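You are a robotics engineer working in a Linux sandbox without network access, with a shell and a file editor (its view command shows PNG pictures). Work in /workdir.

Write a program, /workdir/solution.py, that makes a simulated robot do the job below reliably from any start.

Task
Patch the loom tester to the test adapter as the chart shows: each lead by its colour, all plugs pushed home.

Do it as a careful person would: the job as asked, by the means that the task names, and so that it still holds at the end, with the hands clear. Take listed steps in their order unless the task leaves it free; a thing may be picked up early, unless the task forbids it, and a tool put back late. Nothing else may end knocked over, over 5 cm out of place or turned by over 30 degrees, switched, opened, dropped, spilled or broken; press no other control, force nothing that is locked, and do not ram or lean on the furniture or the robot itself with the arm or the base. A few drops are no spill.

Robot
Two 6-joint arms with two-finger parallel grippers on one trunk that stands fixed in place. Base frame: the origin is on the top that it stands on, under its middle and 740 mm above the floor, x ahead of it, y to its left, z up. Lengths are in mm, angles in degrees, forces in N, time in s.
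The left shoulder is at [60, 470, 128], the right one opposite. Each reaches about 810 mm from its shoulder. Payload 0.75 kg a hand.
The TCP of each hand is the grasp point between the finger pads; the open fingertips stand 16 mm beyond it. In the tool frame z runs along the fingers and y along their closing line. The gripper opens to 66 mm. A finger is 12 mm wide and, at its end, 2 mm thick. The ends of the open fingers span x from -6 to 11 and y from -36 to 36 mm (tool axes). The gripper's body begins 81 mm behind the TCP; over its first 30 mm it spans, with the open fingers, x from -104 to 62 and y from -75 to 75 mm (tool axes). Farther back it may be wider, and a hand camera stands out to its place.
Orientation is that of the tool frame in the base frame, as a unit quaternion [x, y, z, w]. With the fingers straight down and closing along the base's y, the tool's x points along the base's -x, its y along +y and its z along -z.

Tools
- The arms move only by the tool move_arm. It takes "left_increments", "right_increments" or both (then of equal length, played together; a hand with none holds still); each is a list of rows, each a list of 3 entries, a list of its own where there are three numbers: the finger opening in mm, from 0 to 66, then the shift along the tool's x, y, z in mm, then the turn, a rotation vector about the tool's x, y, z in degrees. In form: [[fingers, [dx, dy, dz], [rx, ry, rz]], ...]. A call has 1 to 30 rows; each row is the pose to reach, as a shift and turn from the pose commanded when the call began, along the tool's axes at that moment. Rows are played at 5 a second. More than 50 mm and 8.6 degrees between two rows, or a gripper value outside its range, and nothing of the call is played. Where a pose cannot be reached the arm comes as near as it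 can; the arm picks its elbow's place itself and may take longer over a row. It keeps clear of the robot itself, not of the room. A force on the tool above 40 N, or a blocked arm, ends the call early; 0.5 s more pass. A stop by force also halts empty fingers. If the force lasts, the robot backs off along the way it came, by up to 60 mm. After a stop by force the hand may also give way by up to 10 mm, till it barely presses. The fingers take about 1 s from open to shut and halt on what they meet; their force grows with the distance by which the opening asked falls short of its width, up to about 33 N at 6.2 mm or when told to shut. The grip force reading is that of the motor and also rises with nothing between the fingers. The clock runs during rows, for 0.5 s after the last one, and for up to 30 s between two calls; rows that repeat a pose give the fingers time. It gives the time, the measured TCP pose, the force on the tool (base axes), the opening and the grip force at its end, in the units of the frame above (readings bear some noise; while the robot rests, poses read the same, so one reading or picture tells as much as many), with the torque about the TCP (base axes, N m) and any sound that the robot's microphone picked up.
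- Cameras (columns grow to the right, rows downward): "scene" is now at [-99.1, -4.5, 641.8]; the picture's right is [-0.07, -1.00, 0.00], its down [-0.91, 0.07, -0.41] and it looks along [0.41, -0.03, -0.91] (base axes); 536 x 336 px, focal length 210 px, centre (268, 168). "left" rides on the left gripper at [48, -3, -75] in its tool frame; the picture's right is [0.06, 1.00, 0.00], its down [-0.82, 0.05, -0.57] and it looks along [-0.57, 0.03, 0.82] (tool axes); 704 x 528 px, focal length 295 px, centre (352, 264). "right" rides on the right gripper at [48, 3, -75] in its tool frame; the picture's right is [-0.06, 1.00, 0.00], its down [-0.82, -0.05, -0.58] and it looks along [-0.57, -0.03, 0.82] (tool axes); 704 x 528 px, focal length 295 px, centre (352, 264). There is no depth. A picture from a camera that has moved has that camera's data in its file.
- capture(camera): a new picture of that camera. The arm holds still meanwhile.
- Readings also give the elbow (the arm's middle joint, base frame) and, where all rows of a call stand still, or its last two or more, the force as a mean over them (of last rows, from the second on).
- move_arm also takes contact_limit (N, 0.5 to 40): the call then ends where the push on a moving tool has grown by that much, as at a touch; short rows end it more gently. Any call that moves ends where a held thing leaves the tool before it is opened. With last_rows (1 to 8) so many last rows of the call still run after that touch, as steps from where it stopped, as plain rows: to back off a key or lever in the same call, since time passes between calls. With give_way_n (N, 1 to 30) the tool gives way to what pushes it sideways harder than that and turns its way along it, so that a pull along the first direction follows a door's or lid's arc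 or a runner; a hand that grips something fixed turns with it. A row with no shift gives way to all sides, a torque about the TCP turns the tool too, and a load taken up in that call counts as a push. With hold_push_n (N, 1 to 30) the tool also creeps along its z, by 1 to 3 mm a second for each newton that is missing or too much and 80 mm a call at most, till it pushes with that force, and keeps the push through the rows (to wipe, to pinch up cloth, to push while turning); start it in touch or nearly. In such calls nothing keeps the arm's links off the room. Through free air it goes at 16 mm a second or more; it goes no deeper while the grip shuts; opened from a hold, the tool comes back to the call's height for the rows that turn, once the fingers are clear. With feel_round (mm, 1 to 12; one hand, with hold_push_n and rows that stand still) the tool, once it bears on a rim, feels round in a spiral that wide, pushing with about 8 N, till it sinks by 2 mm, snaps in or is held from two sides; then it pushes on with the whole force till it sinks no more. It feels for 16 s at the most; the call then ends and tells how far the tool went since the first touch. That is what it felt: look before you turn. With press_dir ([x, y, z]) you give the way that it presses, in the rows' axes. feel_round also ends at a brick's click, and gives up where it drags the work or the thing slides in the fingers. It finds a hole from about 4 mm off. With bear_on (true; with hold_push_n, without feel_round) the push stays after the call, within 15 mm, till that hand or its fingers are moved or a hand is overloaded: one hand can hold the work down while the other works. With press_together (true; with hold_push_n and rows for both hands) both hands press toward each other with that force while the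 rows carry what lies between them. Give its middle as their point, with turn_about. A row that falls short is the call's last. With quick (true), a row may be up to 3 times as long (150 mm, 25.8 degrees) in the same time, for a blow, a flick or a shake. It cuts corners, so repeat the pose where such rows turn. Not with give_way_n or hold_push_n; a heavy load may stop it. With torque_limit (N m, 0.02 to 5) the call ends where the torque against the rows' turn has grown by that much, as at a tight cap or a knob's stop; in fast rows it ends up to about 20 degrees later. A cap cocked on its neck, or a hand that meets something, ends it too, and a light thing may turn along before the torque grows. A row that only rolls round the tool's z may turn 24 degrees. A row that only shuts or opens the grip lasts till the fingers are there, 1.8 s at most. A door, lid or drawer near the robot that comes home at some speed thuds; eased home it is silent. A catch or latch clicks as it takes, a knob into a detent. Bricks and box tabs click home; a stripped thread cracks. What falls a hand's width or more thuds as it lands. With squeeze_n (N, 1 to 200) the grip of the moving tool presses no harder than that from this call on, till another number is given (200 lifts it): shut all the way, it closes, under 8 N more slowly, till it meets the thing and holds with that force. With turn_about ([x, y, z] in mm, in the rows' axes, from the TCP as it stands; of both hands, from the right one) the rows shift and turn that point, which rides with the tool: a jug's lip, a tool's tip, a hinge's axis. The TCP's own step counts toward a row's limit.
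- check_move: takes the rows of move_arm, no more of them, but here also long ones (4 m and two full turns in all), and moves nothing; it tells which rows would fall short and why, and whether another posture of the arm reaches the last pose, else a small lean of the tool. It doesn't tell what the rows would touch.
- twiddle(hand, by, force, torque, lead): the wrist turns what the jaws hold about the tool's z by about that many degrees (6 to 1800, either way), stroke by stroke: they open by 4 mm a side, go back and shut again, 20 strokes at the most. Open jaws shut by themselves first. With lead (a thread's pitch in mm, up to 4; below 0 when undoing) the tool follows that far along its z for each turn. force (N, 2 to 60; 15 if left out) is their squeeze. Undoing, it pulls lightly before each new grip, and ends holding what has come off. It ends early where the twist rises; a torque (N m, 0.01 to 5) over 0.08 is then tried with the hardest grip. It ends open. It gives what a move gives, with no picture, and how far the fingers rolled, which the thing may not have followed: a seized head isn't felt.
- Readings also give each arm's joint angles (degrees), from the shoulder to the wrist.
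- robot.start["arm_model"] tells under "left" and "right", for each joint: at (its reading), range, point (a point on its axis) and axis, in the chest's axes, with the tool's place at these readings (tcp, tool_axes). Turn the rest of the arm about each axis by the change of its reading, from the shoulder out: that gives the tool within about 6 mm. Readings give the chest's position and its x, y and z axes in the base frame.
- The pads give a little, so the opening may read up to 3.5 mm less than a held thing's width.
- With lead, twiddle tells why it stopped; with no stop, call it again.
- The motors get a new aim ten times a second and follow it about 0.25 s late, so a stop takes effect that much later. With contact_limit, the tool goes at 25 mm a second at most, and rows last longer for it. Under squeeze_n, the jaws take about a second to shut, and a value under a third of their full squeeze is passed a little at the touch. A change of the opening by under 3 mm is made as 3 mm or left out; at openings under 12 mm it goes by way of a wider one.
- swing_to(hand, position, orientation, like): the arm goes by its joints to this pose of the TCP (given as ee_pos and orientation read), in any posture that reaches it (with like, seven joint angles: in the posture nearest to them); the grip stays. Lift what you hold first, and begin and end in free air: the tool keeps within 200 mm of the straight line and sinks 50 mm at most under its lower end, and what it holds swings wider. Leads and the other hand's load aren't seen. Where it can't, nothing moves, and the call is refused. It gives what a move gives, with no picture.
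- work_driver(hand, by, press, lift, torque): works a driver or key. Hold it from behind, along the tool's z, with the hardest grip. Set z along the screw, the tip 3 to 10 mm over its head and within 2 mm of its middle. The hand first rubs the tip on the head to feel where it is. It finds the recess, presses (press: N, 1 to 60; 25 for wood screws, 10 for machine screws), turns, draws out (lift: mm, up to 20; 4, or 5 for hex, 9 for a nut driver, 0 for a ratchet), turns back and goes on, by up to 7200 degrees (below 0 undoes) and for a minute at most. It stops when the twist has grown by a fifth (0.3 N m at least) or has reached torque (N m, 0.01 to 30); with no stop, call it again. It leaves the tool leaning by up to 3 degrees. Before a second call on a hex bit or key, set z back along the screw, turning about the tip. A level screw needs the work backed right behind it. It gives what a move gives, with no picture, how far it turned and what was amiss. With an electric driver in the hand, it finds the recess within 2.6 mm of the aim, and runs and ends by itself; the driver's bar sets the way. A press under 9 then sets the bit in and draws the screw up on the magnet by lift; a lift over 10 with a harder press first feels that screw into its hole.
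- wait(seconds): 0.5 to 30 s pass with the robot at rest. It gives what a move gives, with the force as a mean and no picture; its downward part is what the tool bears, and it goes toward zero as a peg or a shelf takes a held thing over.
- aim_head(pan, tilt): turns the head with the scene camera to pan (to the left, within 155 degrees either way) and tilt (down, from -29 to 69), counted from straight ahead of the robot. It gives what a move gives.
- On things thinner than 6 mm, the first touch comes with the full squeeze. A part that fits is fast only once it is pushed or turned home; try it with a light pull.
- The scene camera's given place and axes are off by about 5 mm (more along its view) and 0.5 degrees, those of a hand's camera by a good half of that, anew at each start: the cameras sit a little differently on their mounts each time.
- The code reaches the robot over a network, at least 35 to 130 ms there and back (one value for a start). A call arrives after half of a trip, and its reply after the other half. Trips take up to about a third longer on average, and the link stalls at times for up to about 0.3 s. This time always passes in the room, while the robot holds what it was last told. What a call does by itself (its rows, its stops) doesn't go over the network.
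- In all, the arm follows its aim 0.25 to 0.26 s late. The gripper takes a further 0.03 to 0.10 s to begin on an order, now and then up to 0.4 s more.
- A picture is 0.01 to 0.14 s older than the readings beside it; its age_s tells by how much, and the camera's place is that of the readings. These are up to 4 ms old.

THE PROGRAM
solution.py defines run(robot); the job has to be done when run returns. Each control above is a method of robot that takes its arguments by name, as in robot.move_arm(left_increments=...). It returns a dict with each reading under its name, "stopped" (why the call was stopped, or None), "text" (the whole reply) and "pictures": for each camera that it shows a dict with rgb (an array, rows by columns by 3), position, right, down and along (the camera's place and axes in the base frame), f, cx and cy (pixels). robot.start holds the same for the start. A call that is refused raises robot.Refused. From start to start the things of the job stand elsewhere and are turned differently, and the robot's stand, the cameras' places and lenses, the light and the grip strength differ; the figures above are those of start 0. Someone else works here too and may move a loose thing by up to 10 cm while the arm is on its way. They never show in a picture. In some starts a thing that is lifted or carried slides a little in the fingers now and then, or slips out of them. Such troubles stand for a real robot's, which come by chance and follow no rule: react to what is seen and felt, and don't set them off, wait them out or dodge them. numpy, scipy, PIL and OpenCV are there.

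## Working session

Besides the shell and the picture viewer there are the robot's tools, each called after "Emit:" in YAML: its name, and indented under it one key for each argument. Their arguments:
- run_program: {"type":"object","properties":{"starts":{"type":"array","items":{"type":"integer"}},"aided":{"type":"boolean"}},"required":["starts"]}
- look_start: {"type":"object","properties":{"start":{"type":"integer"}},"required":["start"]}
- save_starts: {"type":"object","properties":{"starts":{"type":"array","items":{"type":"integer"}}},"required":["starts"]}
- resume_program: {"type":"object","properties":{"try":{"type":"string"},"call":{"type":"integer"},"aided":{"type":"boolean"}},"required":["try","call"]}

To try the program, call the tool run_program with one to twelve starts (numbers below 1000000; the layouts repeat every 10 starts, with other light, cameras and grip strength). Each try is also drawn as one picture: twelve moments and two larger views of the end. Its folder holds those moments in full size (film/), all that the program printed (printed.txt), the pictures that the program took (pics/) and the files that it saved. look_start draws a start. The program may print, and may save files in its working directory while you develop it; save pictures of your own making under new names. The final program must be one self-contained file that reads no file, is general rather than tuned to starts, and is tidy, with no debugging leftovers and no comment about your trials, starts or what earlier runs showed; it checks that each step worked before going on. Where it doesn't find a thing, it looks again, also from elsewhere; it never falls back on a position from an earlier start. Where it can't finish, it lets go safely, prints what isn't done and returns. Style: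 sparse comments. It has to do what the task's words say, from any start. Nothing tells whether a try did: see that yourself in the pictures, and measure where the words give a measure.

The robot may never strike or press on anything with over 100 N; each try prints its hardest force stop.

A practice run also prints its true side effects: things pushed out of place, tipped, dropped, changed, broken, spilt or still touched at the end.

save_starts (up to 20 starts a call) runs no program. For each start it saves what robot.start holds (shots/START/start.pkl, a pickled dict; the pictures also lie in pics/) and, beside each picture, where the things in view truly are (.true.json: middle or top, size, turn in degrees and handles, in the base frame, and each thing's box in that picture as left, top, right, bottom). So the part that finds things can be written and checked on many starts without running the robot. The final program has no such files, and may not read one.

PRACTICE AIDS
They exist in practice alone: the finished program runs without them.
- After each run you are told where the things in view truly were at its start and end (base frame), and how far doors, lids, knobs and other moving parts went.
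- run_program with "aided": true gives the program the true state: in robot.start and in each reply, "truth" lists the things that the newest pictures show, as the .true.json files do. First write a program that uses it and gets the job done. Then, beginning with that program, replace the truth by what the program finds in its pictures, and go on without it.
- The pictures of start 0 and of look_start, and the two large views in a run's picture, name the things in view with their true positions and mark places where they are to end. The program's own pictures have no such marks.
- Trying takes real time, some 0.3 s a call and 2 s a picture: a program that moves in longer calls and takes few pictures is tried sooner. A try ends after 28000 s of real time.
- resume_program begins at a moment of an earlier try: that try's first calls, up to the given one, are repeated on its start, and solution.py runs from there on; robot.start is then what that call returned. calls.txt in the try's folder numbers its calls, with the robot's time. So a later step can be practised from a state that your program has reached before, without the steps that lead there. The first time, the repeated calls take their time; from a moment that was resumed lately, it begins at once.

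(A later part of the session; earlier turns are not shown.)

```bash
cd /workdir/src && cat build.sh && wc -l p*.py && cat p1_geo.py p2_vis.py
```

```text
#!/bin/bash
cd /workdir/src
if [ "$1" = final ]; then cat p[1-9]_*.py | grep -v '#D$' > ../solution.py; else cat p[1-9]_*.py dbg.py $2 > ../solution.py; fi
python -c "import ast;ast.parse(open('/workdir/solution.py').read())" && wc -l ../solution.py
   96 p1_geo.py
  244 p2_vis.py
  103 p3_chart.py
  255 p4_arm.py
  176 p5_grasp.py
  518 p6_job.py
 1392 total
"""Patch the loom tester to the test adapter as the chart shows."""
import itertools
import re

import cv2
import numpy as np
from scipy.optimize import least_squares, linear_sum_assignment
from scipy.spatial.transform import Rotation

COLOURS = ('red', 'yellow', 'green', 'blue', 'black')
LETTERS, DIGITS = 'ABCDE', '12345'
X, Y, Z = np.eye(3)

# Plug frame: x toward the pin. Each part is a profile of (x, radius).
PIN_TIP, BODY_FRONT, RADIUS = 29.0, 13.0, 6.5
PLUG_PARTS = (((29.1, 0.7), (27.5, 1.9), (13, 1.9)),
              ((13, 5.7), (12.2, 6.5), (-17, 6.5), (-20, 4.3)),
              ((-20, 4.3), (-31.2, 2.9)))

# Box frame: origin at the middle socket, x out of the face, z up.
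SOCKET_HEIGHT = 45.0
SOCKETS = np.outer(40.0 * np.arange(-2, 3), Y)
RING_RADII = (7.7, 4.3)


# ---------------------------------------------------------------- geometry

def unit(v):
    v = np.asarray(v, float)
    return v / np.maximum(np.linalg.norm(v, axis=-1, keepdims=True), 1e-9)


def ramp(x, a, b):
    return np.clip((x - a) / (b - a), 0, 1)


def rot(axis, degrees=1.0):
    return Rotation.from_rotvec(np.radians(degrees) * np.asarray(axis, float)).as_matrix()


def rotvec(R):
    return np.degrees(Rotation.from_matrix(R).as_rotvec())


def pose(p, R):
    T = np.eye(4)
    T[:3, :3], T[:3, 3] = R, p
    return T


def inverse(T):
    return pose(-T[:3, 3] @ T[:3, :3], T[:3, :3].T)


def on(T, points):
    return np.asarray(points) @ T[:3, :3].T + T[:3, 3]


def moved(T, shift):
    return pose(T[:3, 3] + shift, T[:3, :3])


def nudge(T, d):
    return pose(T[:3, 3] + d[:3], rot(d[3:6]) @ T[:3, :3])


def difference(A, B):
    return np.r_[B[:3, 3] - A[:3, 3], rotvec(B[:3, :3] @ A[:3, :3].T)]


def frame(centre, direction, up=Z):
    x = unit(direction)
    y = unit(np.cross(up, x))
    return pose(centre, np.c_[x, y, np.cross(x, y)])


def heading(F):
    return np.degrees(np.arctan2(F[1, 0], F[0, 0]))


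def tool(yaw, pitch, roll=0.0):
    """Fingers down, leaning by pitch toward -x; then rolled about x and turned about z."""
    return rot(Z, yaw) @ np.diag([-1.0, 1, -1]) @ rot(X, roll) @ rot(Y, pitch)


def robust_step(residual, d, weight, sigma, scale):
    """A few Gauss-Newton steps with Cauchy weights and a zero-mean prior."""
    for _ in range(4):
        r = residual(d)
        J = np.array([(residual(d + 0.01 * e) - r) / 0.01 for e in np.eye(len(d))]).T
        w = weight / (1 + (r / scale) ** 2)
        d = d - np.linalg.solve(J.T @ (J * w[:, None]) + np.diag(sigma ** -2),
                                J.T @ (w * r) + d / sigma ** 2)
    return d


# ---------------------------------------------------------------- pictures

def sample(img, uv):
    uv = uv.astype('f4')
    return cv2.remap(img, uv[..., 0], uv[..., 1], cv2.INTER_LINEAR, borderMode=cv2.BORDER_REPLICATE)


def grid(xs, ys, z):
    a, b = np.meshgrid(xs, ys, indexing='ij')
    return np.dstack([a, b, np.full(a.shape, z)])


def colour_masks(img, grey, dark=0.42):
    n = cv2.GaussianBlur(img, (0, 0), 0.6) / np.float32(grey)
    r, g, b = n.transpose(2, 0, 1)
    m = n.max(2) + 0.06
    return {'red': ramp((r - np.maximum(g, b)) / m, 0.3, 0.45),
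            'yellow': ramp((np.minimum(r, g) - b) / m, 0.14, 0.28) * ramp((r - g) / m, -0.05, 0.03),
            'green': ramp((g - np.maximum(r, b)) / m, 0.14, 0.28),
            'blue': ramp((b - np.maximum(r, g)) / m, 0.2, 0.36),
            'black': ramp(m, dark + 0.08, dark - 0.08) * ramp(np.ptp(n, axis=2), 0.14, 0.07)}


class View:
    def __init__(self, picture):
        self.img = np.asarray(picture['rgb']).astype('f4')
        self.f = picture['f']
        self.centre = np.array([picture['cx'], picture['cy']]) - 0.5
        axes = np.c_[picture['right'], picture['down'], picture['along']]
        self.T = pose(picture['position'], Rotation.from_matrix(axes).as_matrix())

    def px(self, points, T=None):
        T = self.T if T is None else T
        c = (points - T[:3, 3]) @ T[:3, :3]
        return self.centre + self.f * c[..., :2] / np.maximum(c[..., 2:], 1)

    def hit(self, uv, point, normal=Z):
        uv = np.asarray(uv, float)
        ray = np.concatenate([(uv - self.centre) / self.f, np.ones(uv.shape[:-1] + (1,))], -1)
        ray = ray @ self.T[:3, :3].T
        return self.T[:3, 3] + ray * ((point - self.T[:3, 3]) @ normal / (ray @ normal))[..., None]

    def inside(self, uv, margin=3):
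        return ((uv > margin) & (uv < np.array(self.img.shape[1::-1]) - 1 - margin)).all(-1)

    def table_grey(self):
        uv = self.px(grid(np.arange(130, 330, 6.0), np.arange(-480, 480, 6.0), 0))
        c = sample(self.img, uv)[self.inside(uv)]
        c = c[np.ptp(c, axis=1) < 0.3 * c.max(1)]
        if len(c) < 20:
            return np.full(3, np.percentile(self.img, 80) + 1)
        return np.median(c[c.sum(1) >= 0.6 * np.percentile(c.sum(1), 90)], 0)

    def masks(self, **options):
        return colour_masks(self.img, self.table_grey(), **options)


def edge_search(img, uv, normal, reach, rising=False):
    """Offset and strength of the best edge along each normal."""
    t = np.arange(-reach - 1, reach + 1.01, 0.5)
    line = uv[:, None] + normal[:, None] * t[:, None]
    side = normal[:, None, ::-1] * [1, -1]
    s = sum(sample(img, line + a * side) for a in (-0.7, 0, 0.7)) / 3
    g, t = s[:, 2:] - s[:, :-2], t[1:-1]
    g = g if rising else np.linalg.norm(g, axis=2)
    i = np.clip((g * np.exp(-0.35 * (t / reach) ** 2)).argmax(1), 1, len(t) - 2)
    a, b, c = (g[np.arange(len(uv)), i + k] for k in (-1, 0, 1))
    return t[i] + 0.5 * np.clip(0.5 * (a - c) / np.minimum(a - 2 * b + c, -1e-6), -1, 1), b


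def circle(n):
    a = np.linspace(0, 2 * np.pi, n, endpoint=False)
    return np.c_[0 * a, np.cos(a), np.sin(a)]


# ---------------------------------------------------------------- plugs

PLUG_CLOUDS = [np.vstack([x * X + r * circle(32) for x, r in part]) for part in PLUG_PARTS]
CELL = 1.5


def plug_kernels():
    a = np.arange(-42, 42.1, CELL)
    cells, kernels = grid(a, a, 0), []
    for yaw in np.arange(0, 360, 7.5):
        x, y, _ = (cells @ rot(Z, yaw)).transpose(2, 0, 1)

        def band(x0, x1, y0, y1):
            k = np.ones_like(x)
            for distance in (x - x0, x1 - x, np.abs(y) - y0, y1 - np.abs(y)):
                k = k * ramp(distance, -CELL / 2, CELL / 2)
            return (k / k.sum()).astype('f4')

        body = (0.8 * band(-17, 12, -9, 5.7) + 0.2 * band(-34, -17, -9, 2.5) - 0.3 * band(-17, 12, 8, 11)
                - 0.4 * band(15, 24, 3.5, 7) - 0.2 * band(-34, -23, 5.5, 8))
        kernels.append((yaw, body, band(14, 27, -9, 1.5) - 0.6 * band(32, 38, -9, 3)))
    return kernels


KERNELS = plug_kernels()


def find_plugs(view, low, high, colours):
    """Plugs lying on the table between two corners, as (colour, frame, score)."""
    cells = grid(np.arange(low[0], high[0], CELL), np.arange(low[1], high[1], CELL), RADIUS)
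    uv = view.px(cells)
    seen = view.inside(uv, 0).astype('f4')
    masks = {c: sample(m, uv) * seen for c, m in view.masks().items()}
    pin = np.array([cv2.filter2D(masks['yellow'], -1, k, borderType=0) for _, _, k in KERNELS])
    found = []
    for colour in colours:
        body = np.array([cv2.filter2D(masks[colour], -1, k, borderType=0) for _, k, _ in KERNELS])
        scores = np.minimum(body + 0.5 * pin, 2 * body)
        best = scores.max(0)
        for _ in range(3):
            i, j = np.unravel_index(best.argmax(), best.shape)
            if best[i, j] < 0.7:
                break
            F = pose(cells[i, j], rot(Z, KERNELS[scores[:, i, j].argmax()][0]))
            found.append((colour, F, float(best[i, j])))
            best[(np.abs(on(inverse(F), cells))[..., :2] < [40, 12]).all(2)] = 0
    return found


def plug_outline(view, F):
    """Points of the plug's silhouette in its own frame, with their normals in the picture."""
    uvs = [view.px(on(F, cloud)) for cloud in PLUG_CLOUDS]
    hulls = [cv2.convexHull(uv.astype('f4'), returnPoints=False)[:, 0] for uv in uvs]
    points, normals = [], []
    for k, cover in enumerate((1, 2, 1)):
        uv, cloud = uvs[k][hulls[k]], PLUG_CLOUDS[k][hulls[k]]
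        edge = np.roll(uv, -1, 0) - uv
        length = np.linalg.norm(edge, axis=1)
        start = np.r_[0, np.cumsum(length)]
        t = np.arange(0, start[-1], 2.0)
        i = np.searchsorted(start, t, 'right') - 1
        w = ((t - start[i]) / length[i])[:, None]
        p = cloud[i] * (1 - w) + np.roll(cloud, -1, 0)[i] * w
        q = uv[i] + edge[i] * w
        n = unit(edge[i][:, ::-1] * [1, -1])
        n *= np.sign(((q - uv.mean(0)) * n).sum(1))[:, None]
        other = uvs[cover][hulls[cover]].astype('f4')
        keep = np.array([cv2.pointPolygonTest(other, tuple(a.tolist()), True) < -1 for a in q])
        keep &= (p[:, 0] > -30.7) | (np.abs(p[:, 1]) > 2.6)
        points.append(p[keep])
        normals.append(n[keep])
    return np.vstack(points), np.vstack(normals)


def shift_plug(F, d):
    return frame(on(F, d[:3]), F[:3, :3] @ [1, np.radians(d[3]), np.radians(d[4])])


def fit_plug(view, F0, sigma, reaches=(5, 3, 2, 2), hidden=(0, 0)):
    """Refine shift, yaw and tilt on the silhouette; also gives the share of it that fits."""
    d, sigma = np.zeros(6), np.r_[sigma, 0.3]
    for reach in reaches:
        F = shift_plug(F0, d)
        points, normals = plug_outline(view, F)
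        keep = (points[:, 0] <= hidden[0]) | (points[:, 0] >= hidden[1])
        points, normals = points[keep], normals[keep]
        if len(points) < 10:
            return F0, 0.0
        uv = view.px(on(F, points))
        offset, strength = edge_search(view.img, uv, normals, reach)
        weight = ramp(strength, 2, 12) * view.inside(uv)
        axis = unit(uv[points[:, 0].argmax()] - uv[points[:, 0].argmin()])
        goal = uv + normals * offset[:, None]

        def residual(e):
            # The last parameter is the swelling of the outline by blur.
            return ((view.px(on(shift_plug(F0, e), points)) - goal) * normals).sum(1) + e[5]

        d = robust_step(residual, d, weight * np.where(np.abs(normals @ axis) > 0.5, 1.6, 1), sigma, reach / 4)
    return shift_plug(F0, d), float(((np.abs(residual(d)) < 0.8) * weight).mean())


# ---------------------------------------------------------------- sockets

def box_frame(x, y, yaw):
    return pose([x, y, SOCKET_HEIGHT], rot(Z, yaw))


def chains(points, accept, tolerance):
    """Index lists of five evenly spaced points on a line."""
    for i, j in itertools.permutations(range(len(points)), 2):
        span = points[j] - points[i]
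        if accept(i, j, span):
            ideal = points[i] + np.linspace(0, 1, 5)[:, None] * span
            distance = np.linalg.norm(points[None] - ideal[:, None], axis=2)
            if distance.min(1).max() < tolerance * np.linalg.norm(span):
                yield distance.argmin(1)


def find_socket_row(view):
    """Pixels of five ring centres in a row, or None."""
    value = view.img.max(2)
    dark = cv2.GaussianBlur(value, (0, 0), 0.6) < 0.58 * cv2.medianBlur(value.astype('u1'), 51)
    rings = []
    for c in cv2.findContours(dark.astype('u1'), cv2.RETR_EXTERNAL, cv2.CHAIN_APPROX_NONE)[0]:
        if 25 < len(c) < 250:
            centre, size, turn = cv2.fitEllipse(c)
            if size[0] > 6:
                q = (c[:, 0] - centre) @ rot(Z, turn)[:2, :2] * 2 / size
                if np.abs(np.linalg.norm(q, axis=1) - 1).mean() * size[0] < 1:
                    rings.append(centre)
    rings = np.reshape(rings, (-1, 2))
    row = next(chains(view.hit(rings, SOCKET_HEIGHT * Z),
                      lambda i, j, s: 130 < np.linalg.norm(s) < 195 and abs(s[0]) < 0.6 * s[1], 0.03), None)
    return None if row is None else rings[row]


def fit_box(view, box, free):
    """The box frame refined on the rings of the free sockets, and the share that fits of each."""
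    value = view.img.max(2)
    spokes = circle(24)
    points = np.vstack([SOCKETS[k] + r * spokes for k in free for r in (5.9, 9.5)])
    sign = np.tile(np.repeat([-1.0, 1], 24), len(free))
    steps = np.arange(-6, 6.1, 0.5)
    shifts = grid(steps, steps, 0).reshape(-1, 3)
    log = np.log(cv2.GaussianBlur(value, (0, 0), 0.7) + 12)
    score = sample(log, view.px(on(box, points)[None] + shifts[:, None])) @ sign * 2 / len(sign)
    start = np.r_[shifts[(score - 0.002 * (shifts ** 2).sum(1)).argmax()], 0, 0, 0, 0]

    spokes = circle(48)
    points = np.vstack([SOCKETS[k] + r * spokes for k in free for r in RING_RADII])
    spokes = np.vstack([s * spokes for _ in free for s in (1, -1)])
    d, sigma = start, np.array([3, 3, 1.5, 0.3, 0.3, 0.3, 0.4])
    for reach in (2, 1.5, 1.5):
        B = nudge(box, d)
        uv = view.px(on(B, points))
        normals = unit(view.px(on(B, points + 0.05 * np.cross(X, spokes))) - uv)[:, ::-1] * [1, -1]
        normals *= np.sign((normals * (view.px(on(B, points + 0.05 * spokes)) - uv)).sum(1))[:, None]
        offset, strength = edge_search(value, uv, normals, reach, rising=True)
        weight = ramp(strength, 2, 8) * view.inside(uv)
        goal = uv + normals * offset[:, None]

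        def residual(e):
            return ((view.px(on(nudge(box, e), points)) - goal) * normals).sum(1) + e[6]

        d = robust_step(residual, d, weight, sigma, 0.4)
    return nudge(box, d), ((np.abs(residual(d)) < 0.6) * weight).reshape(len(free), -1).mean(1)
```

```bash
cd /workdir/src && cat p3_chart.py p4_arm.py
```

```text
# ---------------------------------------------------------------- labels and chart

def glyph_vector(ink):
    """The largest mark in a patch, stretched to a standard size."""
    count, labels, stats, _ = cv2.connectedComponentsWithStats((ink > 0.5).astype('u1'))
    if count < 2:
        return np.zeros(16 * 20)
    x, y, w, h, _ = stats[1 + stats[1:, 4].argmax()]
    patch = cv2.resize(ink[y:y + h, x:x + w].astype('f4'), (16, 20), interpolation=cv2.INTER_AREA)
    patch = cv2.GaussianBlur(patch, (0, 0), 0.8)
    return unit((patch - patch.mean()).ravel())


def glyph_templates():
    strokes = {
        'A': ['0,14 5,0 10,14', '2,10 8,10'],
        'B': ['0,7 7,7 10,9 10,12 7,14 0,14 0,0 7,0 9,2 9,5 6,7'],
        'C': ['10,3 8,1 5,0 2,1 0,5 0,9 2,13 5,14 8,13 10,11'],
        'D': ['0,0 5,0 8,1 10,5 10,9 8,13 5,14 0,14 0,0'],
        'E': ['10,0 0,0 0,14 10,14', '0,7 9,7'],
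        '1': ['1,2 5,0 5,14', '1,14 9,14'],
        '2': ['0,3 2,0 6,0 8,2 8,5 0,12 0,14 8,14'],
        '3': ['0,2 2,0 6,0 8,2 8,5 4,7 8,8 8,12 6,14 2,14 0,12'],
        '4': ['7,14 7,0 6,0 0,9 0,10 9,10'],
        '5': ['8,0 1,0 0,7 3,5 6,5 8,8 8,11 6,14 2,14 0,12']}
    templates = {}
    for name, lines in strokes.items():
        canvas = np.zeros((90, 70), 'u1')
        lines = [np.int32([p.split(',') for p in line.split()]) * 5 + 10 for line in lines]
        cv2.polylines(canvas, lines, False, 1, 11)
        templates[name] = glyph_vector(canvas)
    return templates


TEMPLATES = glyph_templates()


def read_glyphs(patches):
    """Five different letters or five different digits, and how well the worst one matches."""
    vectors = []
    for patch in patches:
        contrast = np.abs(patch - np.median(np.r_[patch[:, 0], patch[:, -1]]))
        vectors.append(glyph_vector(contrast / (np.percentile(contrast, 97) + 1e-6)))
    readings = []
    for names in (LETTERS, DIGITS):
        match = np.array(vectors) @ np.array([TEMPLATES[n] for n in names]).T
        rows, picks = linear_sum_assignment(-match)
        readings.append((match[rows, picks].min(), ''.join(names[k] for k in picks)))
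    return max(readings)[::-1]


def read_socket_labels(view, box):
    area = grid(np.arange(40, 10, -0.5), np.arange(-17, 17, 0.5), 0)[..., ::-1]
    return read_glyphs([sample(view.img[..., 0], view.px(on(box, area + s))) for s in SOCKETS])


def glyph_columns(view):
    """Centres of dark marks on a light ground that stand five above one another."""
    value = cv2.resize(view.img.mean(2), None, fx=2, fy=2, interpolation=cv2.INTER_CUBIC)
    ground = cv2.morphologyEx(cv2.GaussianBlur(value, (0, 0), 2), cv2.MORPH_CLOSE, np.ones((21, 21), 'u1'))
    columns = []
    for level in (0.65, 0.55, 0.45, 0.75):
        stats = cv2.connectedComponentsWithStats((value < level * ground).astype('u1'))[2][1:] / 2
        w, h = stats[:, 2], stats[:, 3]
        stats = stats[(h > 7) & (h < 45) & (w > 0.3 * h) & (w < 1.5 * h)]
        centres, h = stats[:, :2] + stats[:, 2:4] / 2 - 0.5, stats[:, 3]
        for chain in chains(centres, lambda i, j, s: (2.1 < s[1] / (h[i] + h[j]) < 3.4
                                                      and abs(s[0]) < 0.6 * s[1]), 0.07):
            if h[chain].max() < 1.6 * h[chain].min() and all(np.abs(c - centres[chain]).max() > 3 for c in columns):
                columns.append(centres[chain])
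    return columns


def read_chart(view):
    """For each colour its two socket labels, or None where the chart is not plain to see."""
    rows = np.arange(5.0)
    best, best_score = None, 0.55
    for left, right in itertools.permutations(glyph_columns(view), 2):
        span, height = right - left, np.linalg.norm(left[4] - left[0] + right[4] - right[0]) / 2
        if not (height < span[2, 0] < 3.5 * height and abs(span[2, 1]) < 0.5 * span[2, 0]):
            continue
        width = np.linalg.norm(span[2]) / height * 4
        H = cv2.findHomography(np.r_[np.c_[0 * rows, rows], np.c_[0 * rows + width, rows]], np.r_[left, right])[0]
        if H is None:
            continue

        def flat(x0, x1, y0, y1):
            cells = grid(np.arange(y0, y1, 0.025), np.arange(x0, x1, 0.025), 0)[..., 1::-1]
            return sample(view.img, cv2.perspectiveTransform(np.ascontiguousarray(cells), H))

        (first, score1), (second, score2) = (
            read_glyphs([flat(x - 0.65, x + 0.65, y - 0.5, y + 0.5).mean(2) for y in rows]) for x in (0, width))
        white = np.percentile(flat(0, width, 0, 4), 85, axis=(0, 1))
        bars = [colour_masks(flat(1, width - 1, y - 0.2, y + 0.2), white, dark=0.48) for y in rows]
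        share = np.array([[bar[c].mean() for c in COLOURS] for bar in bars])
        picks = linear_sum_assignment(-share)[1]
        plain = share[range(5), picks].min() > 0.08 and (first[0] in LETTERS) != (second[0] in LETTERS)
        if plain and min(score1, score2) > best_score:
            best_score = min(score1, score2)
            best = {COLOURS[c]: (first[k], second[k]) for k, c in enumerate(picks)}
    return best


# ---------------------------------------------------------------- arm

JOINTS = [0, 1, 3, 4, 5, 6]
# Where a joint comes to rest against its command, after turning up and after turning down.
FRICTION_LAG = np.array([[-0.2, 0, 0, -0.3, -0.5, -0.1], [0.2, 1.7, 0.7, 0, -0.1, 0.3]])
STIFFNESS = np.array([140.0, 250, 300, 85, 70, 15])  # N m per radian
WIDE = 66.0


class Trouble(Exception):
    """A step did not work; it may be tried again."""


class Stopped(Trouble):
    """The robot ended a move early."""


class Arm:
    """Moves by joint angles, allowing for their calibrated offsets and their friction."""

    def __init__(self, robot, hand):
        self.robot, self.hand, self.side = robot, hand, 1 if hand == 'left' else -1
        model, chest = robot.start['arm_model'][hand], np.array(robot.start['chest position'])
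        self.home, self.limits = np.array(model['at'])[JOINTS], np.array(model['range'])[JOINTS]
        self.pivots, self.axes = np.array(model['point'])[JOINTS] + chest, unit(model['axis'])[JOINTS]
        self.home_pose = pose(model['tcp'] + chest, Rotation.from_matrix(np.transpose(model['tool_axes'])).as_matrix())
        self.offset, self.lag, self.opening = np.zeros(6), FRICTION_LAG.copy(), WIDE
        self.snapped = False
        self.read(robot.start)
        self.aim = self.q.copy()
        self.given_mount = inverse(self.fk(self.q)) @ View(robot.start['pictures'][hand]).T
        self.mount = self.given_mount

    def fk(self, q, jacobian=False):
        T, axes, pivots = np.eye(4), [], []
        turns = Rotation.from_rotvec(np.radians(q - self.home)[:, None] * self.axes).as_matrix()
        for axis, pivot, R in zip(self.axes, self.pivots, turns):
            axes.append(T[:3, :3] @ axis)
            pivots.append(on(T, pivot))
            T = T @ pose(pivot - R @ pivot, R)
        T = T @ self.home_pose
        if not jacobian:
            return T
        return T, np.vstack([np.radians(np.cross(axes, T[:3, 3] - pivots)).T, np.transpose(axes)])

    def ik(self, T, q):
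        for _ in range(60):
            now, J = self.fk(q, True)
            error = difference(now, T)
            if np.abs(error).max() < 1e-3:
                break
            d = np.linalg.solve(J.T @ J + 1e-3 * np.eye(6), J.T @ error)
            q = q + d * min(1, 20 / (np.abs(d).max() + 1e-9))
        return q

    def solve(self, T, q):
        return self.ik(T, q + self.offset) - self.offset

    def reaches(self, T):
        q = self.solve(T, self.q)
        return (np.abs(difference(self.fk(q + self.offset), T)).max() < 0.1
                and (q > self.limits[:, 0] + 3).all() and (q < self.limits[:, 1] - 3).all())

    @property
    def T(self):
        return self.fk(self.q + self.offset)

    def read(self, reply):
        get = lambda name: np.array(reply[f'{self.hand}_{name}'])
        self.q = self.ik(pose(get('ee_pos'), Rotation.from_quat(get('orientation')).as_matrix()),
                         get('joint angles')[JOINTS])
        self.force, self.width = np.linalg.norm(get('contact_force')), float(get('gripper_width'))
        self.snapped |= bool(re.search('heard.*snap', reply['text']))

    def look(self):
        view = View(self.robot.capture(camera=self.hand)['pictures'][self.hand])
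        view.q = self.q = self.ik(view.T @ inverse(self.given_mount), self.q)
        view.T = self.T @ self.mount
        return view

    def swing(self, T):
        """An absolute move in free air; after it the commanded pose is known exactly."""
        aim = self.solve(T, self.q) - FRICTION_LAG.mean(0)
        C = self.fk(aim)
        reply = self.robot.swing_to(hand=self.hand, position=C[:3, 3].tolist(),
                                    orientation=Rotation.from_matrix(C[:3, :3]).as_quat().tolist(),
                                    like=np.insert(aim, 2, 0).tolist())
        self.aim, self.lag = aim, FRICTION_LAG.copy()
        self.read(reply)

    def rows(self, aims):
        back = inverse(self.fk(self.aim))
        return {f'{self.hand}_increments': [[self.opening, D[:3, 3].tolist(), rotvec(D[:3, :3]).tolist()]
                                            for D in (back @ self.fk(q) for q in aims)]}

    def play(self, stations):
        aims = [self.aim]
        for q in stations:
            d = difference(self.fk(aims[-1]), self.fk(q))
            n = int(max(np.linalg.norm(d[:3]) / 46, np.linalg.norm(d[3:]) / 7.8)) + 1
            aims.extend(np.linspace(aims[-1], q, n + 1)[1:])
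        for i in range(1, len(aims), 30):
            reply = self.robot.move_arm(**self.rows(aims[i:i + 30]))
            self.read(reply)
            self.aim = aims[i:i + 30][-1]
            if reply['stopped']:
                self.aim = self.q.copy()
                raise Stopped(f'the {self.hand} arm was {reply["stopped"]}')

    def allowed(self, goals):
        """How many of these poses, in turn, the robot's guard against itself lets the arm reach."""
        aims, q = [], self.q
        for T in goals:
            q = self.solve(T, q)
            aims.append(q - FRICTION_LAG.mean(0))
        short = re.search(r'short: row (\d+)', self.robot.check_move(**self.rows(aims))['text'])
        return int(short.group(1)) - 1 if short else len(goals)

    def path(self, goals, step):
        """Joint angles along straight lines through the goals, or None where a joint's range ends."""
        path, A = [self.q], self.T
        for B in goals:
            d = difference(A, B)
            n = int(max(np.linalg.norm(d[:3]) / step, np.linalg.norm(d[3:]) / 6)) + 1
            for i in range(n):
                path.append(self.solve(nudge(A, d * (i + 1) / n), path[-1]))
            A = B
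        path = np.array(path[1:])
        return path if ((path > self.limits[:, 0] - 1) & (path < self.limits[:, 1] + 1)).all() else None

    def go(self, *goals, step=40.0, learn=True):
        path = self.path(goals, step)
        if path is None:
            halfway = (self.T[:3, 3] + goals[0][:3, 3]) / 2
            path = self.path((pose(halfway, tool(-55 * self.side, 25)), *goals), step)
        if path is None:
            raise Trouble(f'the {self.hand} arm cannot turn that way')
        start, turned_at, way, aims = self.q, self.q.copy(), np.zeros(6), []
        for q in path:
            turning = np.abs(q - turned_at) > 0.06
            way[turning], turned_at[turning] = np.sign(q - turned_at)[turning], q[turning]
            aims.append(q - np.where(way > 0, self.lag[0], np.where(way < 0, self.lag[1], self.lag.mean(0))))
        self.play([*aims, aims[-1]])
        if learn:
            for j in np.flatnonzero(way * ((np.abs(self.q - start) > 0.12) | (np.abs(self.q - path[-1]) > 0.1))):
                k = int(way[j] < 0)
                self.lag[k, j] += 0.6 * np.clip(self.q[j] - self.aim[j] - self.lag[k, j], -1.5, 1.5)

    def settle(self, T, tolerance=0.6, step=12.0):
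        for _ in range(5):
            self.go(T, step=step)
            error = np.linalg.norm(self.T[:3, 3] - T[:3, 3])
            if error < tolerance:
                break
        note('settle', _, error) #D
        if error > 4:
            raise Trouble(f'the {self.hand} arm does not get to its place')

    def press(self, goals, point, force):
        """Pass through these poses while the soft joints exert a force at a point of the tool."""
        aims, before = [], self.q
        for T in goals:
            q = self.solve(T, before)
            J = self.fk(q + self.offset, True)[1]
            torque = (np.degrees(force @ J[:3]) + np.cross(T[:3, :3] @ point, force) @ J[3:]) / 1000
            way = ramp(q - before, -0.03, 0.03)
            aims += 2 * [q + np.degrees(torque / STIFFNESS) - way * self.lag[0] - (1 - way) * self.lag[1]]
            before = q
        self.play([(self.aim + aims[0]) / 2, *aims, aims[-1]])

    def travel(self, T):
        self.go(T, learn=False)

    def fingers(self, opening):
        rows = 2 + int(abs(opening - self.width) / 13)
        self.opening = opening
        self.play([self.aim] * rows)

    def grips(self, width):
        return width - 1.7 < self.width < width + 1.2

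    def relax(self):
        self.go(self.T, learn=False)


# ---------------------------------------------------------------- calibration

FINGER_CORNERS = np.array([[9, -33, 15.8], [-0.9, -33, 15.8], [9, 33, 15.8], [-0.9, 33, 15.8]])
PLUG_ENDS = np.outer([PIN_TIP, -PIN_TIP], X)


def lying_plugs(view, low, high, colours):
    """Plugs on the table as (colour, frame, merit); a merit over 1.8 is a sure find."""
    found = []
    for colour, F, score in find_plugs(view, low, high, colours):
        F, quality = fit_plug(view, F, (4, 4, 1, 8, 1.5))
        found.append((colour, F, score + quality))
    return found


def finger_corners(arm, views):
    """Pixels of the open fingertips' corners: what stays dark in all the views."""
    light = np.percentile([(v.img / v.table_grey()).mean(2) for v in views], 80, axis=0).astype('f4')
    corners = []
    for side in (-1, 1):
        origin = np.round(views[0].px(np.array([1.0, 33 * side, 16]), arm.given_mount)).astype(int) - 45
        part = cv2.resize(light[origin[1]:origin[1] + 90, origin[0]:origin[0] + 90], None,
                          fx=4, fy=4, interpolation=cv2.INTER_CUBIC)
        dark = cv2.morphologyEx((part < 0.58).astype('u1'), cv2.MORPH_OPEN, np.ones((3, 3), 'u1'))
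        count, labels, stats, _ = cv2.connectedComponentsWithStats(dark)
        if count < 2:
            raise Trouble('the fingertips are not seen')
        points = (np.argwhere(labels == 1 + stats[1:, 4].argmax())[:, ::-1] + 0.5) / 4 - 0.5 + origin
        for direction in ([-0.5 * side, -0.86], [-side, 0.1]):
            reach = points @ direction
            corners.append(points[reach > reach.max() - 0.4].mean(0))
    return np.array(corners)


def calibrate(arm, views):
    """Fit joint offsets, camera mount and box to the rings, plugs and fingertips seen; gives the box."""
    rows = [v for v in views if v.row is not None]
    if not rows:
        raise Trouble(f'no row of sockets is seen by the {arm.hand} hand')
    row = rows[0].hit(rows[0].row, SOCKET_HEIGHT * Z)
    tracks = {}
    for i, view in enumerate(views):
        for colour, F, ends in view.plugs:
            tracks.setdefault((colour, F[1, 3] > 0), []).append((i, F, ends))
    tracks = [t for t in tracks.values() if len(t) > 1]
    corners = finger_corners(arm, views)
    sigma = [1.0, 1.2, 1.2, 3, 2, 3, 4, 4, 4, 0.35, 0.35, 0.35]

    def residual(x):
        mount = nudge(arm.given_mount, x[6:12])
        cameras = [arm.fk(v.q + x[:6]) @ mount for v in views]
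        sockets = on(box_frame(*x[12:15]), SOCKETS)
        out = [x[:12] / sigma, (views[0].px(FINGER_CORNERS, mount) - corners) / 0.6]
        out += [(v.px(sockets, T) - v.row) / 0.8 for v, T in zip(views, cameras) if v.row is not None]
        for track, (px, py, yaw) in zip(tracks, x[15:].reshape(-1, 3)):
            points = on(pose([px, py, RADIUS], rot(Z, yaw)), PLUG_ENDS)
            out += [(views[i].px(points, cameras[i]) - ends) / 1.2 for i, _, ends in track]
        return np.concatenate([np.ravel(o) for o in out])

    start = np.r_[arm.offset, np.zeros(6), row[2, :2], heading(frame(row[2], row[4] - row[0])) - 90,
                  np.ravel([[*t[0][1][:2, 3], heading(t[0][1])] for t in tracks])]
    fit = least_squares(residual, start, loss='soft_l1', x_scale='jac', max_nfev=40)
    fit = least_squares(residual, fit.x, loss='cauchy', f_scale=2, x_scale='jac', max_nfev=20)
    arm.offset, arm.mount = fit.x[:6], nudge(arm.given_mount, fit.x[6:12])
    for view in views:
        view.T = arm.fk(view.q + arm.offset) @ arm.mount
    note('calib', fit.x[:15], len(rows), [len(t) for t in tracks], np.median(np.abs(fit.fun)), np.sort(np.abs(fit.fun))[-4:], fit.fun[12:20]) #D
    return box_frame(*fit.x[12:15])
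```

```bash
cd /workdir/src && cat p5_grasp.py
```

```text
# ---------------------------------------------------------------- grasp planning

PAD = np.array([3.0, 0, 13])
BODY_WIDTH, PIN_WIDTH = 11.4, 2.8
HI_COST = -3
CABLE_LENGTH = 540.0
MAP_CELL, MAP_HALF = 0.5, 230.0


def block(low, high):
    axes = [np.linspace(a, b, int((b - a) / 13) + 2) for a, b in zip(low, high)]
    return np.array([p for p in itertools.product(*axes) if np.any(np.equal(p, low) | np.equal(p, high))])


HAND_BODY = np.vstack([block((-20, -75, -111), (20, 75, -81)), block((35, -13, -95), (62, 13, -64)),
                       block((-104, -24, -135), (-30, 24, -81)), block((-30, -30, -180), (30, 30, -111))])


def finger_points(opening, heights=(0, 8, 16, 26, 36, 48, 62, 80)):
    return np.array([(x, side * (opening / 2 + 2 + min(0.5 * h, 22)), 16 - h)
                     for h in heights for side in (-1, 1)
                     for x in np.linspace(max(-1.5 - 0.45 * h, -28), min(9.5 + 0.35 * h, 28), 5)])


class Grasp:
    """A way to take a lying plug: along is the place on its axis, floor the fingertips' height."""

    def __init__(self, pitch, roll, skew, along, opening, floor):
        self.pitch, self.roll, self.skew = pitch, roll, skew
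        self.along, self.opening, self.floor = along, opening, floor
        self.width = BODY_WIDTH if along < BODY_FRONT else PIN_WIDTH
        self.for_plugging = pitch >= 25 and -10 <= along <= 1 and abs(skew) < 90
        self.cost = (20 * (not self.for_plugging) + (floor > 0) * (HI_COST if self.for_plugging else 5)
                     + 0.15 * abs(roll) + 0.3 * abs(along + 3) + 1.5 * (pitch == 25) + 0.3 * min(abs(skew), 20)
                     + {20: 0.7, 17: 2, 10: 2}.get(opening, 0))

    def pose(self, F, opening=None):
        """The tool pose, and the shift by which it rises 1 mm with the plug between the fingers."""
        R = tool(heading(F) - 180 + self.skew, self.pitch, self.roll)
        up = Z - R[2, 1] * R[:, 1]
        up /= up[2]
        T = pose(np.r_[on(F, self.along * X)[:2], RADIUS] - R @ PAD, R)
        lowest = on(T, finger_points(opening or self.opening, (0,)))[:, 2].min()
        return moved(T, up * (self.floor - lowest)), up

    def held(self, F):
        """The plug's frame in the tool's, once the fingers have shut."""
        T, up = self.pose(F, self.width)
        centre = np.r_[on(F, self.along * X)[:2], RADIUS] - (0.25 + 0.04 * abs(self.roll)) * up
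        axis = unit(np.cross(Z, T[:3, 1]))
        axis *= np.sign(axis @ F[:3, 0])
        return inverse(T) @ frame(centre - self.along * axis, axis, up)


ROLLS = (0, 8, -8, 15, -15, 22, -22, 29, -29)
GRASPS = [Grasp(*g) for g in itertools.product(
    (30, 25, 10, 0), ROLLS, (0, 8, -8, 16, -16, 180), (-3, 1, -7, -10, 7, -14), (24, 20, 17), (0, 3.5))
    if g[4] >= 17 + 0.37 * (abs(g[2]) % 180) and not (g[5] and g[1])]
GRASPS += [Grasp(pitch, roll, skew, along, opening, 0) for pitch, skew, along in ((0, 0, 26), (25, 180, 22))
           for roll in ROLLS for opening in (14, 10)]


class Clutter:
    """What lies around a plug, mapped on the table in the plug's frame."""

    def __init__(self, view, F, colour):
        steps = np.arange(-MAP_HALF, MAP_HALF, MAP_CELL)
        self.frame = pose([*F[:2, 3], 2], rot(Z, heading(F)))
        uv = view.px(on(self.frame, grid(steps, steps, 0)))
        masks = view.masks(dark=0.25)
        other = sample(np.max([masks[c] for c in COLOURS if c != colour], 0), uv)
        own = sample(masks[colour], uv)
        own[np.ix_(steps < 16, np.abs(steps) < 9)] = 0
        taken = (np.maximum(other, own) > 0.5) | ~view.inside(uv)
        taken[np.ix_((steps > 12) & (steps < 32), np.abs(steps) < 4)] = False
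        self.sums = cv2.integral(taken.astype('u1'))

    def area(self, x0, x1, y0, y1):
        a, b, c, d = (int((min(max(v, -MAP_HALF), MAP_HALF) + MAP_HALF) / MAP_CELL) for v in (x0, x1, y0, y1))
        return (self.sums[b, d] - self.sums[a, d] - self.sums[b, c] + self.sums[a, c]) * MAP_CELL ** 2

    def under_fingers(self, grasp):
        x0, x1, y = grasp.along - 9, grasp.along + 8, grasp.opening / 2 + 2
        across, inner, outer = (self.area(x0, x1, -w, w) for w in (5.5, y, y + 2))
        if grasp.floor:
            return across + 0.1 * inner
        return 1.5 * inner + 0.4 * (outer - inner)


class Panel:
    """One box with its sockets, and the arm that serves it."""

    def __init__(self, arm):
        self.arm, self.box, self.labels = arm, None, ''
        self.socket = {}
        self.lying = {}
        self.seated, self.home = set(), set()

    def pending(self):
        return [c for c in COLOURS if c not in self.seated]

    def free_sockets(self):
        return [self.socket[c] for c in self.pending()]

    def clearance(self, points):
        p = on(inverse(self.box), points)
        d = np.abs(p - [-70, 0, 2]) - [70, 106, 47]
        gaps = [np.linalg.norm(np.maximum(d, 0), axis=-1) + np.minimum(d.max(-1), 0)]
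        for colour in self.seated:
            d = p - SOCKETS[self.socket[colour]]
            d[..., 0] -= np.clip(d[..., 0], 0, 55)
            gaps.append(np.linalg.norm(d, axis=-1) - RADIUS)
        gaps.append(self.from_base(points) - np.interp(points[..., 2], (20, 80), (100, 72)))
        return min(g.min() for g in gaps)

    def from_base(self, points):
        return np.linalg.norm(points[..., :2] - self.arm.pivots[0, :2], axis=-1)

    def overreach(self, colour):
        """How far a plug that lies too near the arm's own base has to be drawn in by its lead."""
        F = self.lying.get(colour)
        if F is None or self.from_base(F[:3, 3]) > 185:
            return 0
        excess = abs(F[1, 3]) - 335
        return excess + 15 if excess > 5 else 0

    def plan_grasp(self, F, clutter, failed, to_move):
        def first_cost(g):
            alike = sum(g.for_plugging == f.for_plugging for f in failed)
            same = sum((g.along, g.floor) == (f.along, f.floor) for f in failed)
            return (g.cost + clutter.under_fingers(g) + 9 * alike + 6 * same
                    + 20 * (to_move and g.for_plugging))

        fingers = {w: finger_points(w) for w in {g.opening for g in GRASPS}}
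        best, best_cost, keep_out = None, np.inf, 0
        for cost, i in sorted((first_cost(g), i) for i, g in enumerate(GRASPS)):
            if cost >= best_cost:
                break
            grasp = GRASPS[i]
            T, up = grasp.pose(F)
            rise = np.outer((0, 15, 30, 55), up)[:, None]
            room = min(self.clearance(on(T, fingers[grasp.opening]) + rise) + 4,
                       self.clearance(on(T, HAND_BODY) + rise),
                       self.clearance(on(T @ grasp.held(F), PLUG_ENDS)) + 5)
            cost += 0.3 * np.clip(14 - room, 0, 6) + 8 * max(8 - room, 0)
            distance = self.from_base(on(T, -60 * Z))
            if cost >= best_cost or room < 1 or distance < keep_out or not self.arm.reaches(T):
                continue
            if distance < 230 and self.arm.allowed([moved(T, up * h) for h in (95, 45, 20, -2)]) < 4:
                keep_out = distance + 3
                continue
            best, best_cost = grasp, cost
            best_room = room #D
        if best is None:
            raise Trouble('there is no room to take the plug')
        note('grasp', vars(best), best_cost, best_room, clutter.under_fingers(best)) #D
        return best

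    def free_place(self, clutter, pull, anchor):
        """The shift that takes a plug to a clear spot nearby, or so far ahead of it, within its lead's reach."""
        options = []
        for along, aside in itertools.product((pull, pull + 15) if pull else range(-40, 61, 20), range(-90, 91, 5)):
            place = on(clutter.frame, [along, aside, 0])
            out, across, _ = on(inverse(self.box), place)
            cost = (0.2 * abs(aside) + 0.4 * abs(along) + 40 * (np.hypot(along, aside) < 10)
                    + 0.3 * clutter.area(along - 20, along + 14, aside - 15, aside + 15)
                    + 0.03 * clutter.area(along - 32, along + 32, aside - 22, aside + 22)
                    + 2 * max(85 - out, 0) * ramp(abs(across), 190, 130) + 2 * max(out - 185, 0)
                    + 2 * max(200 - self.from_base(place), 0))
            if anchor is not None:
                cost += 2 * max(np.linalg.norm(place - anchor) + 30 - CABLE_LENGTH, 0)
            options.append((cost, along, aside))
        note('place', min(options)) #D
        return clutter.frame[:3, :3] @ [*min(options)[1:], 0]
```

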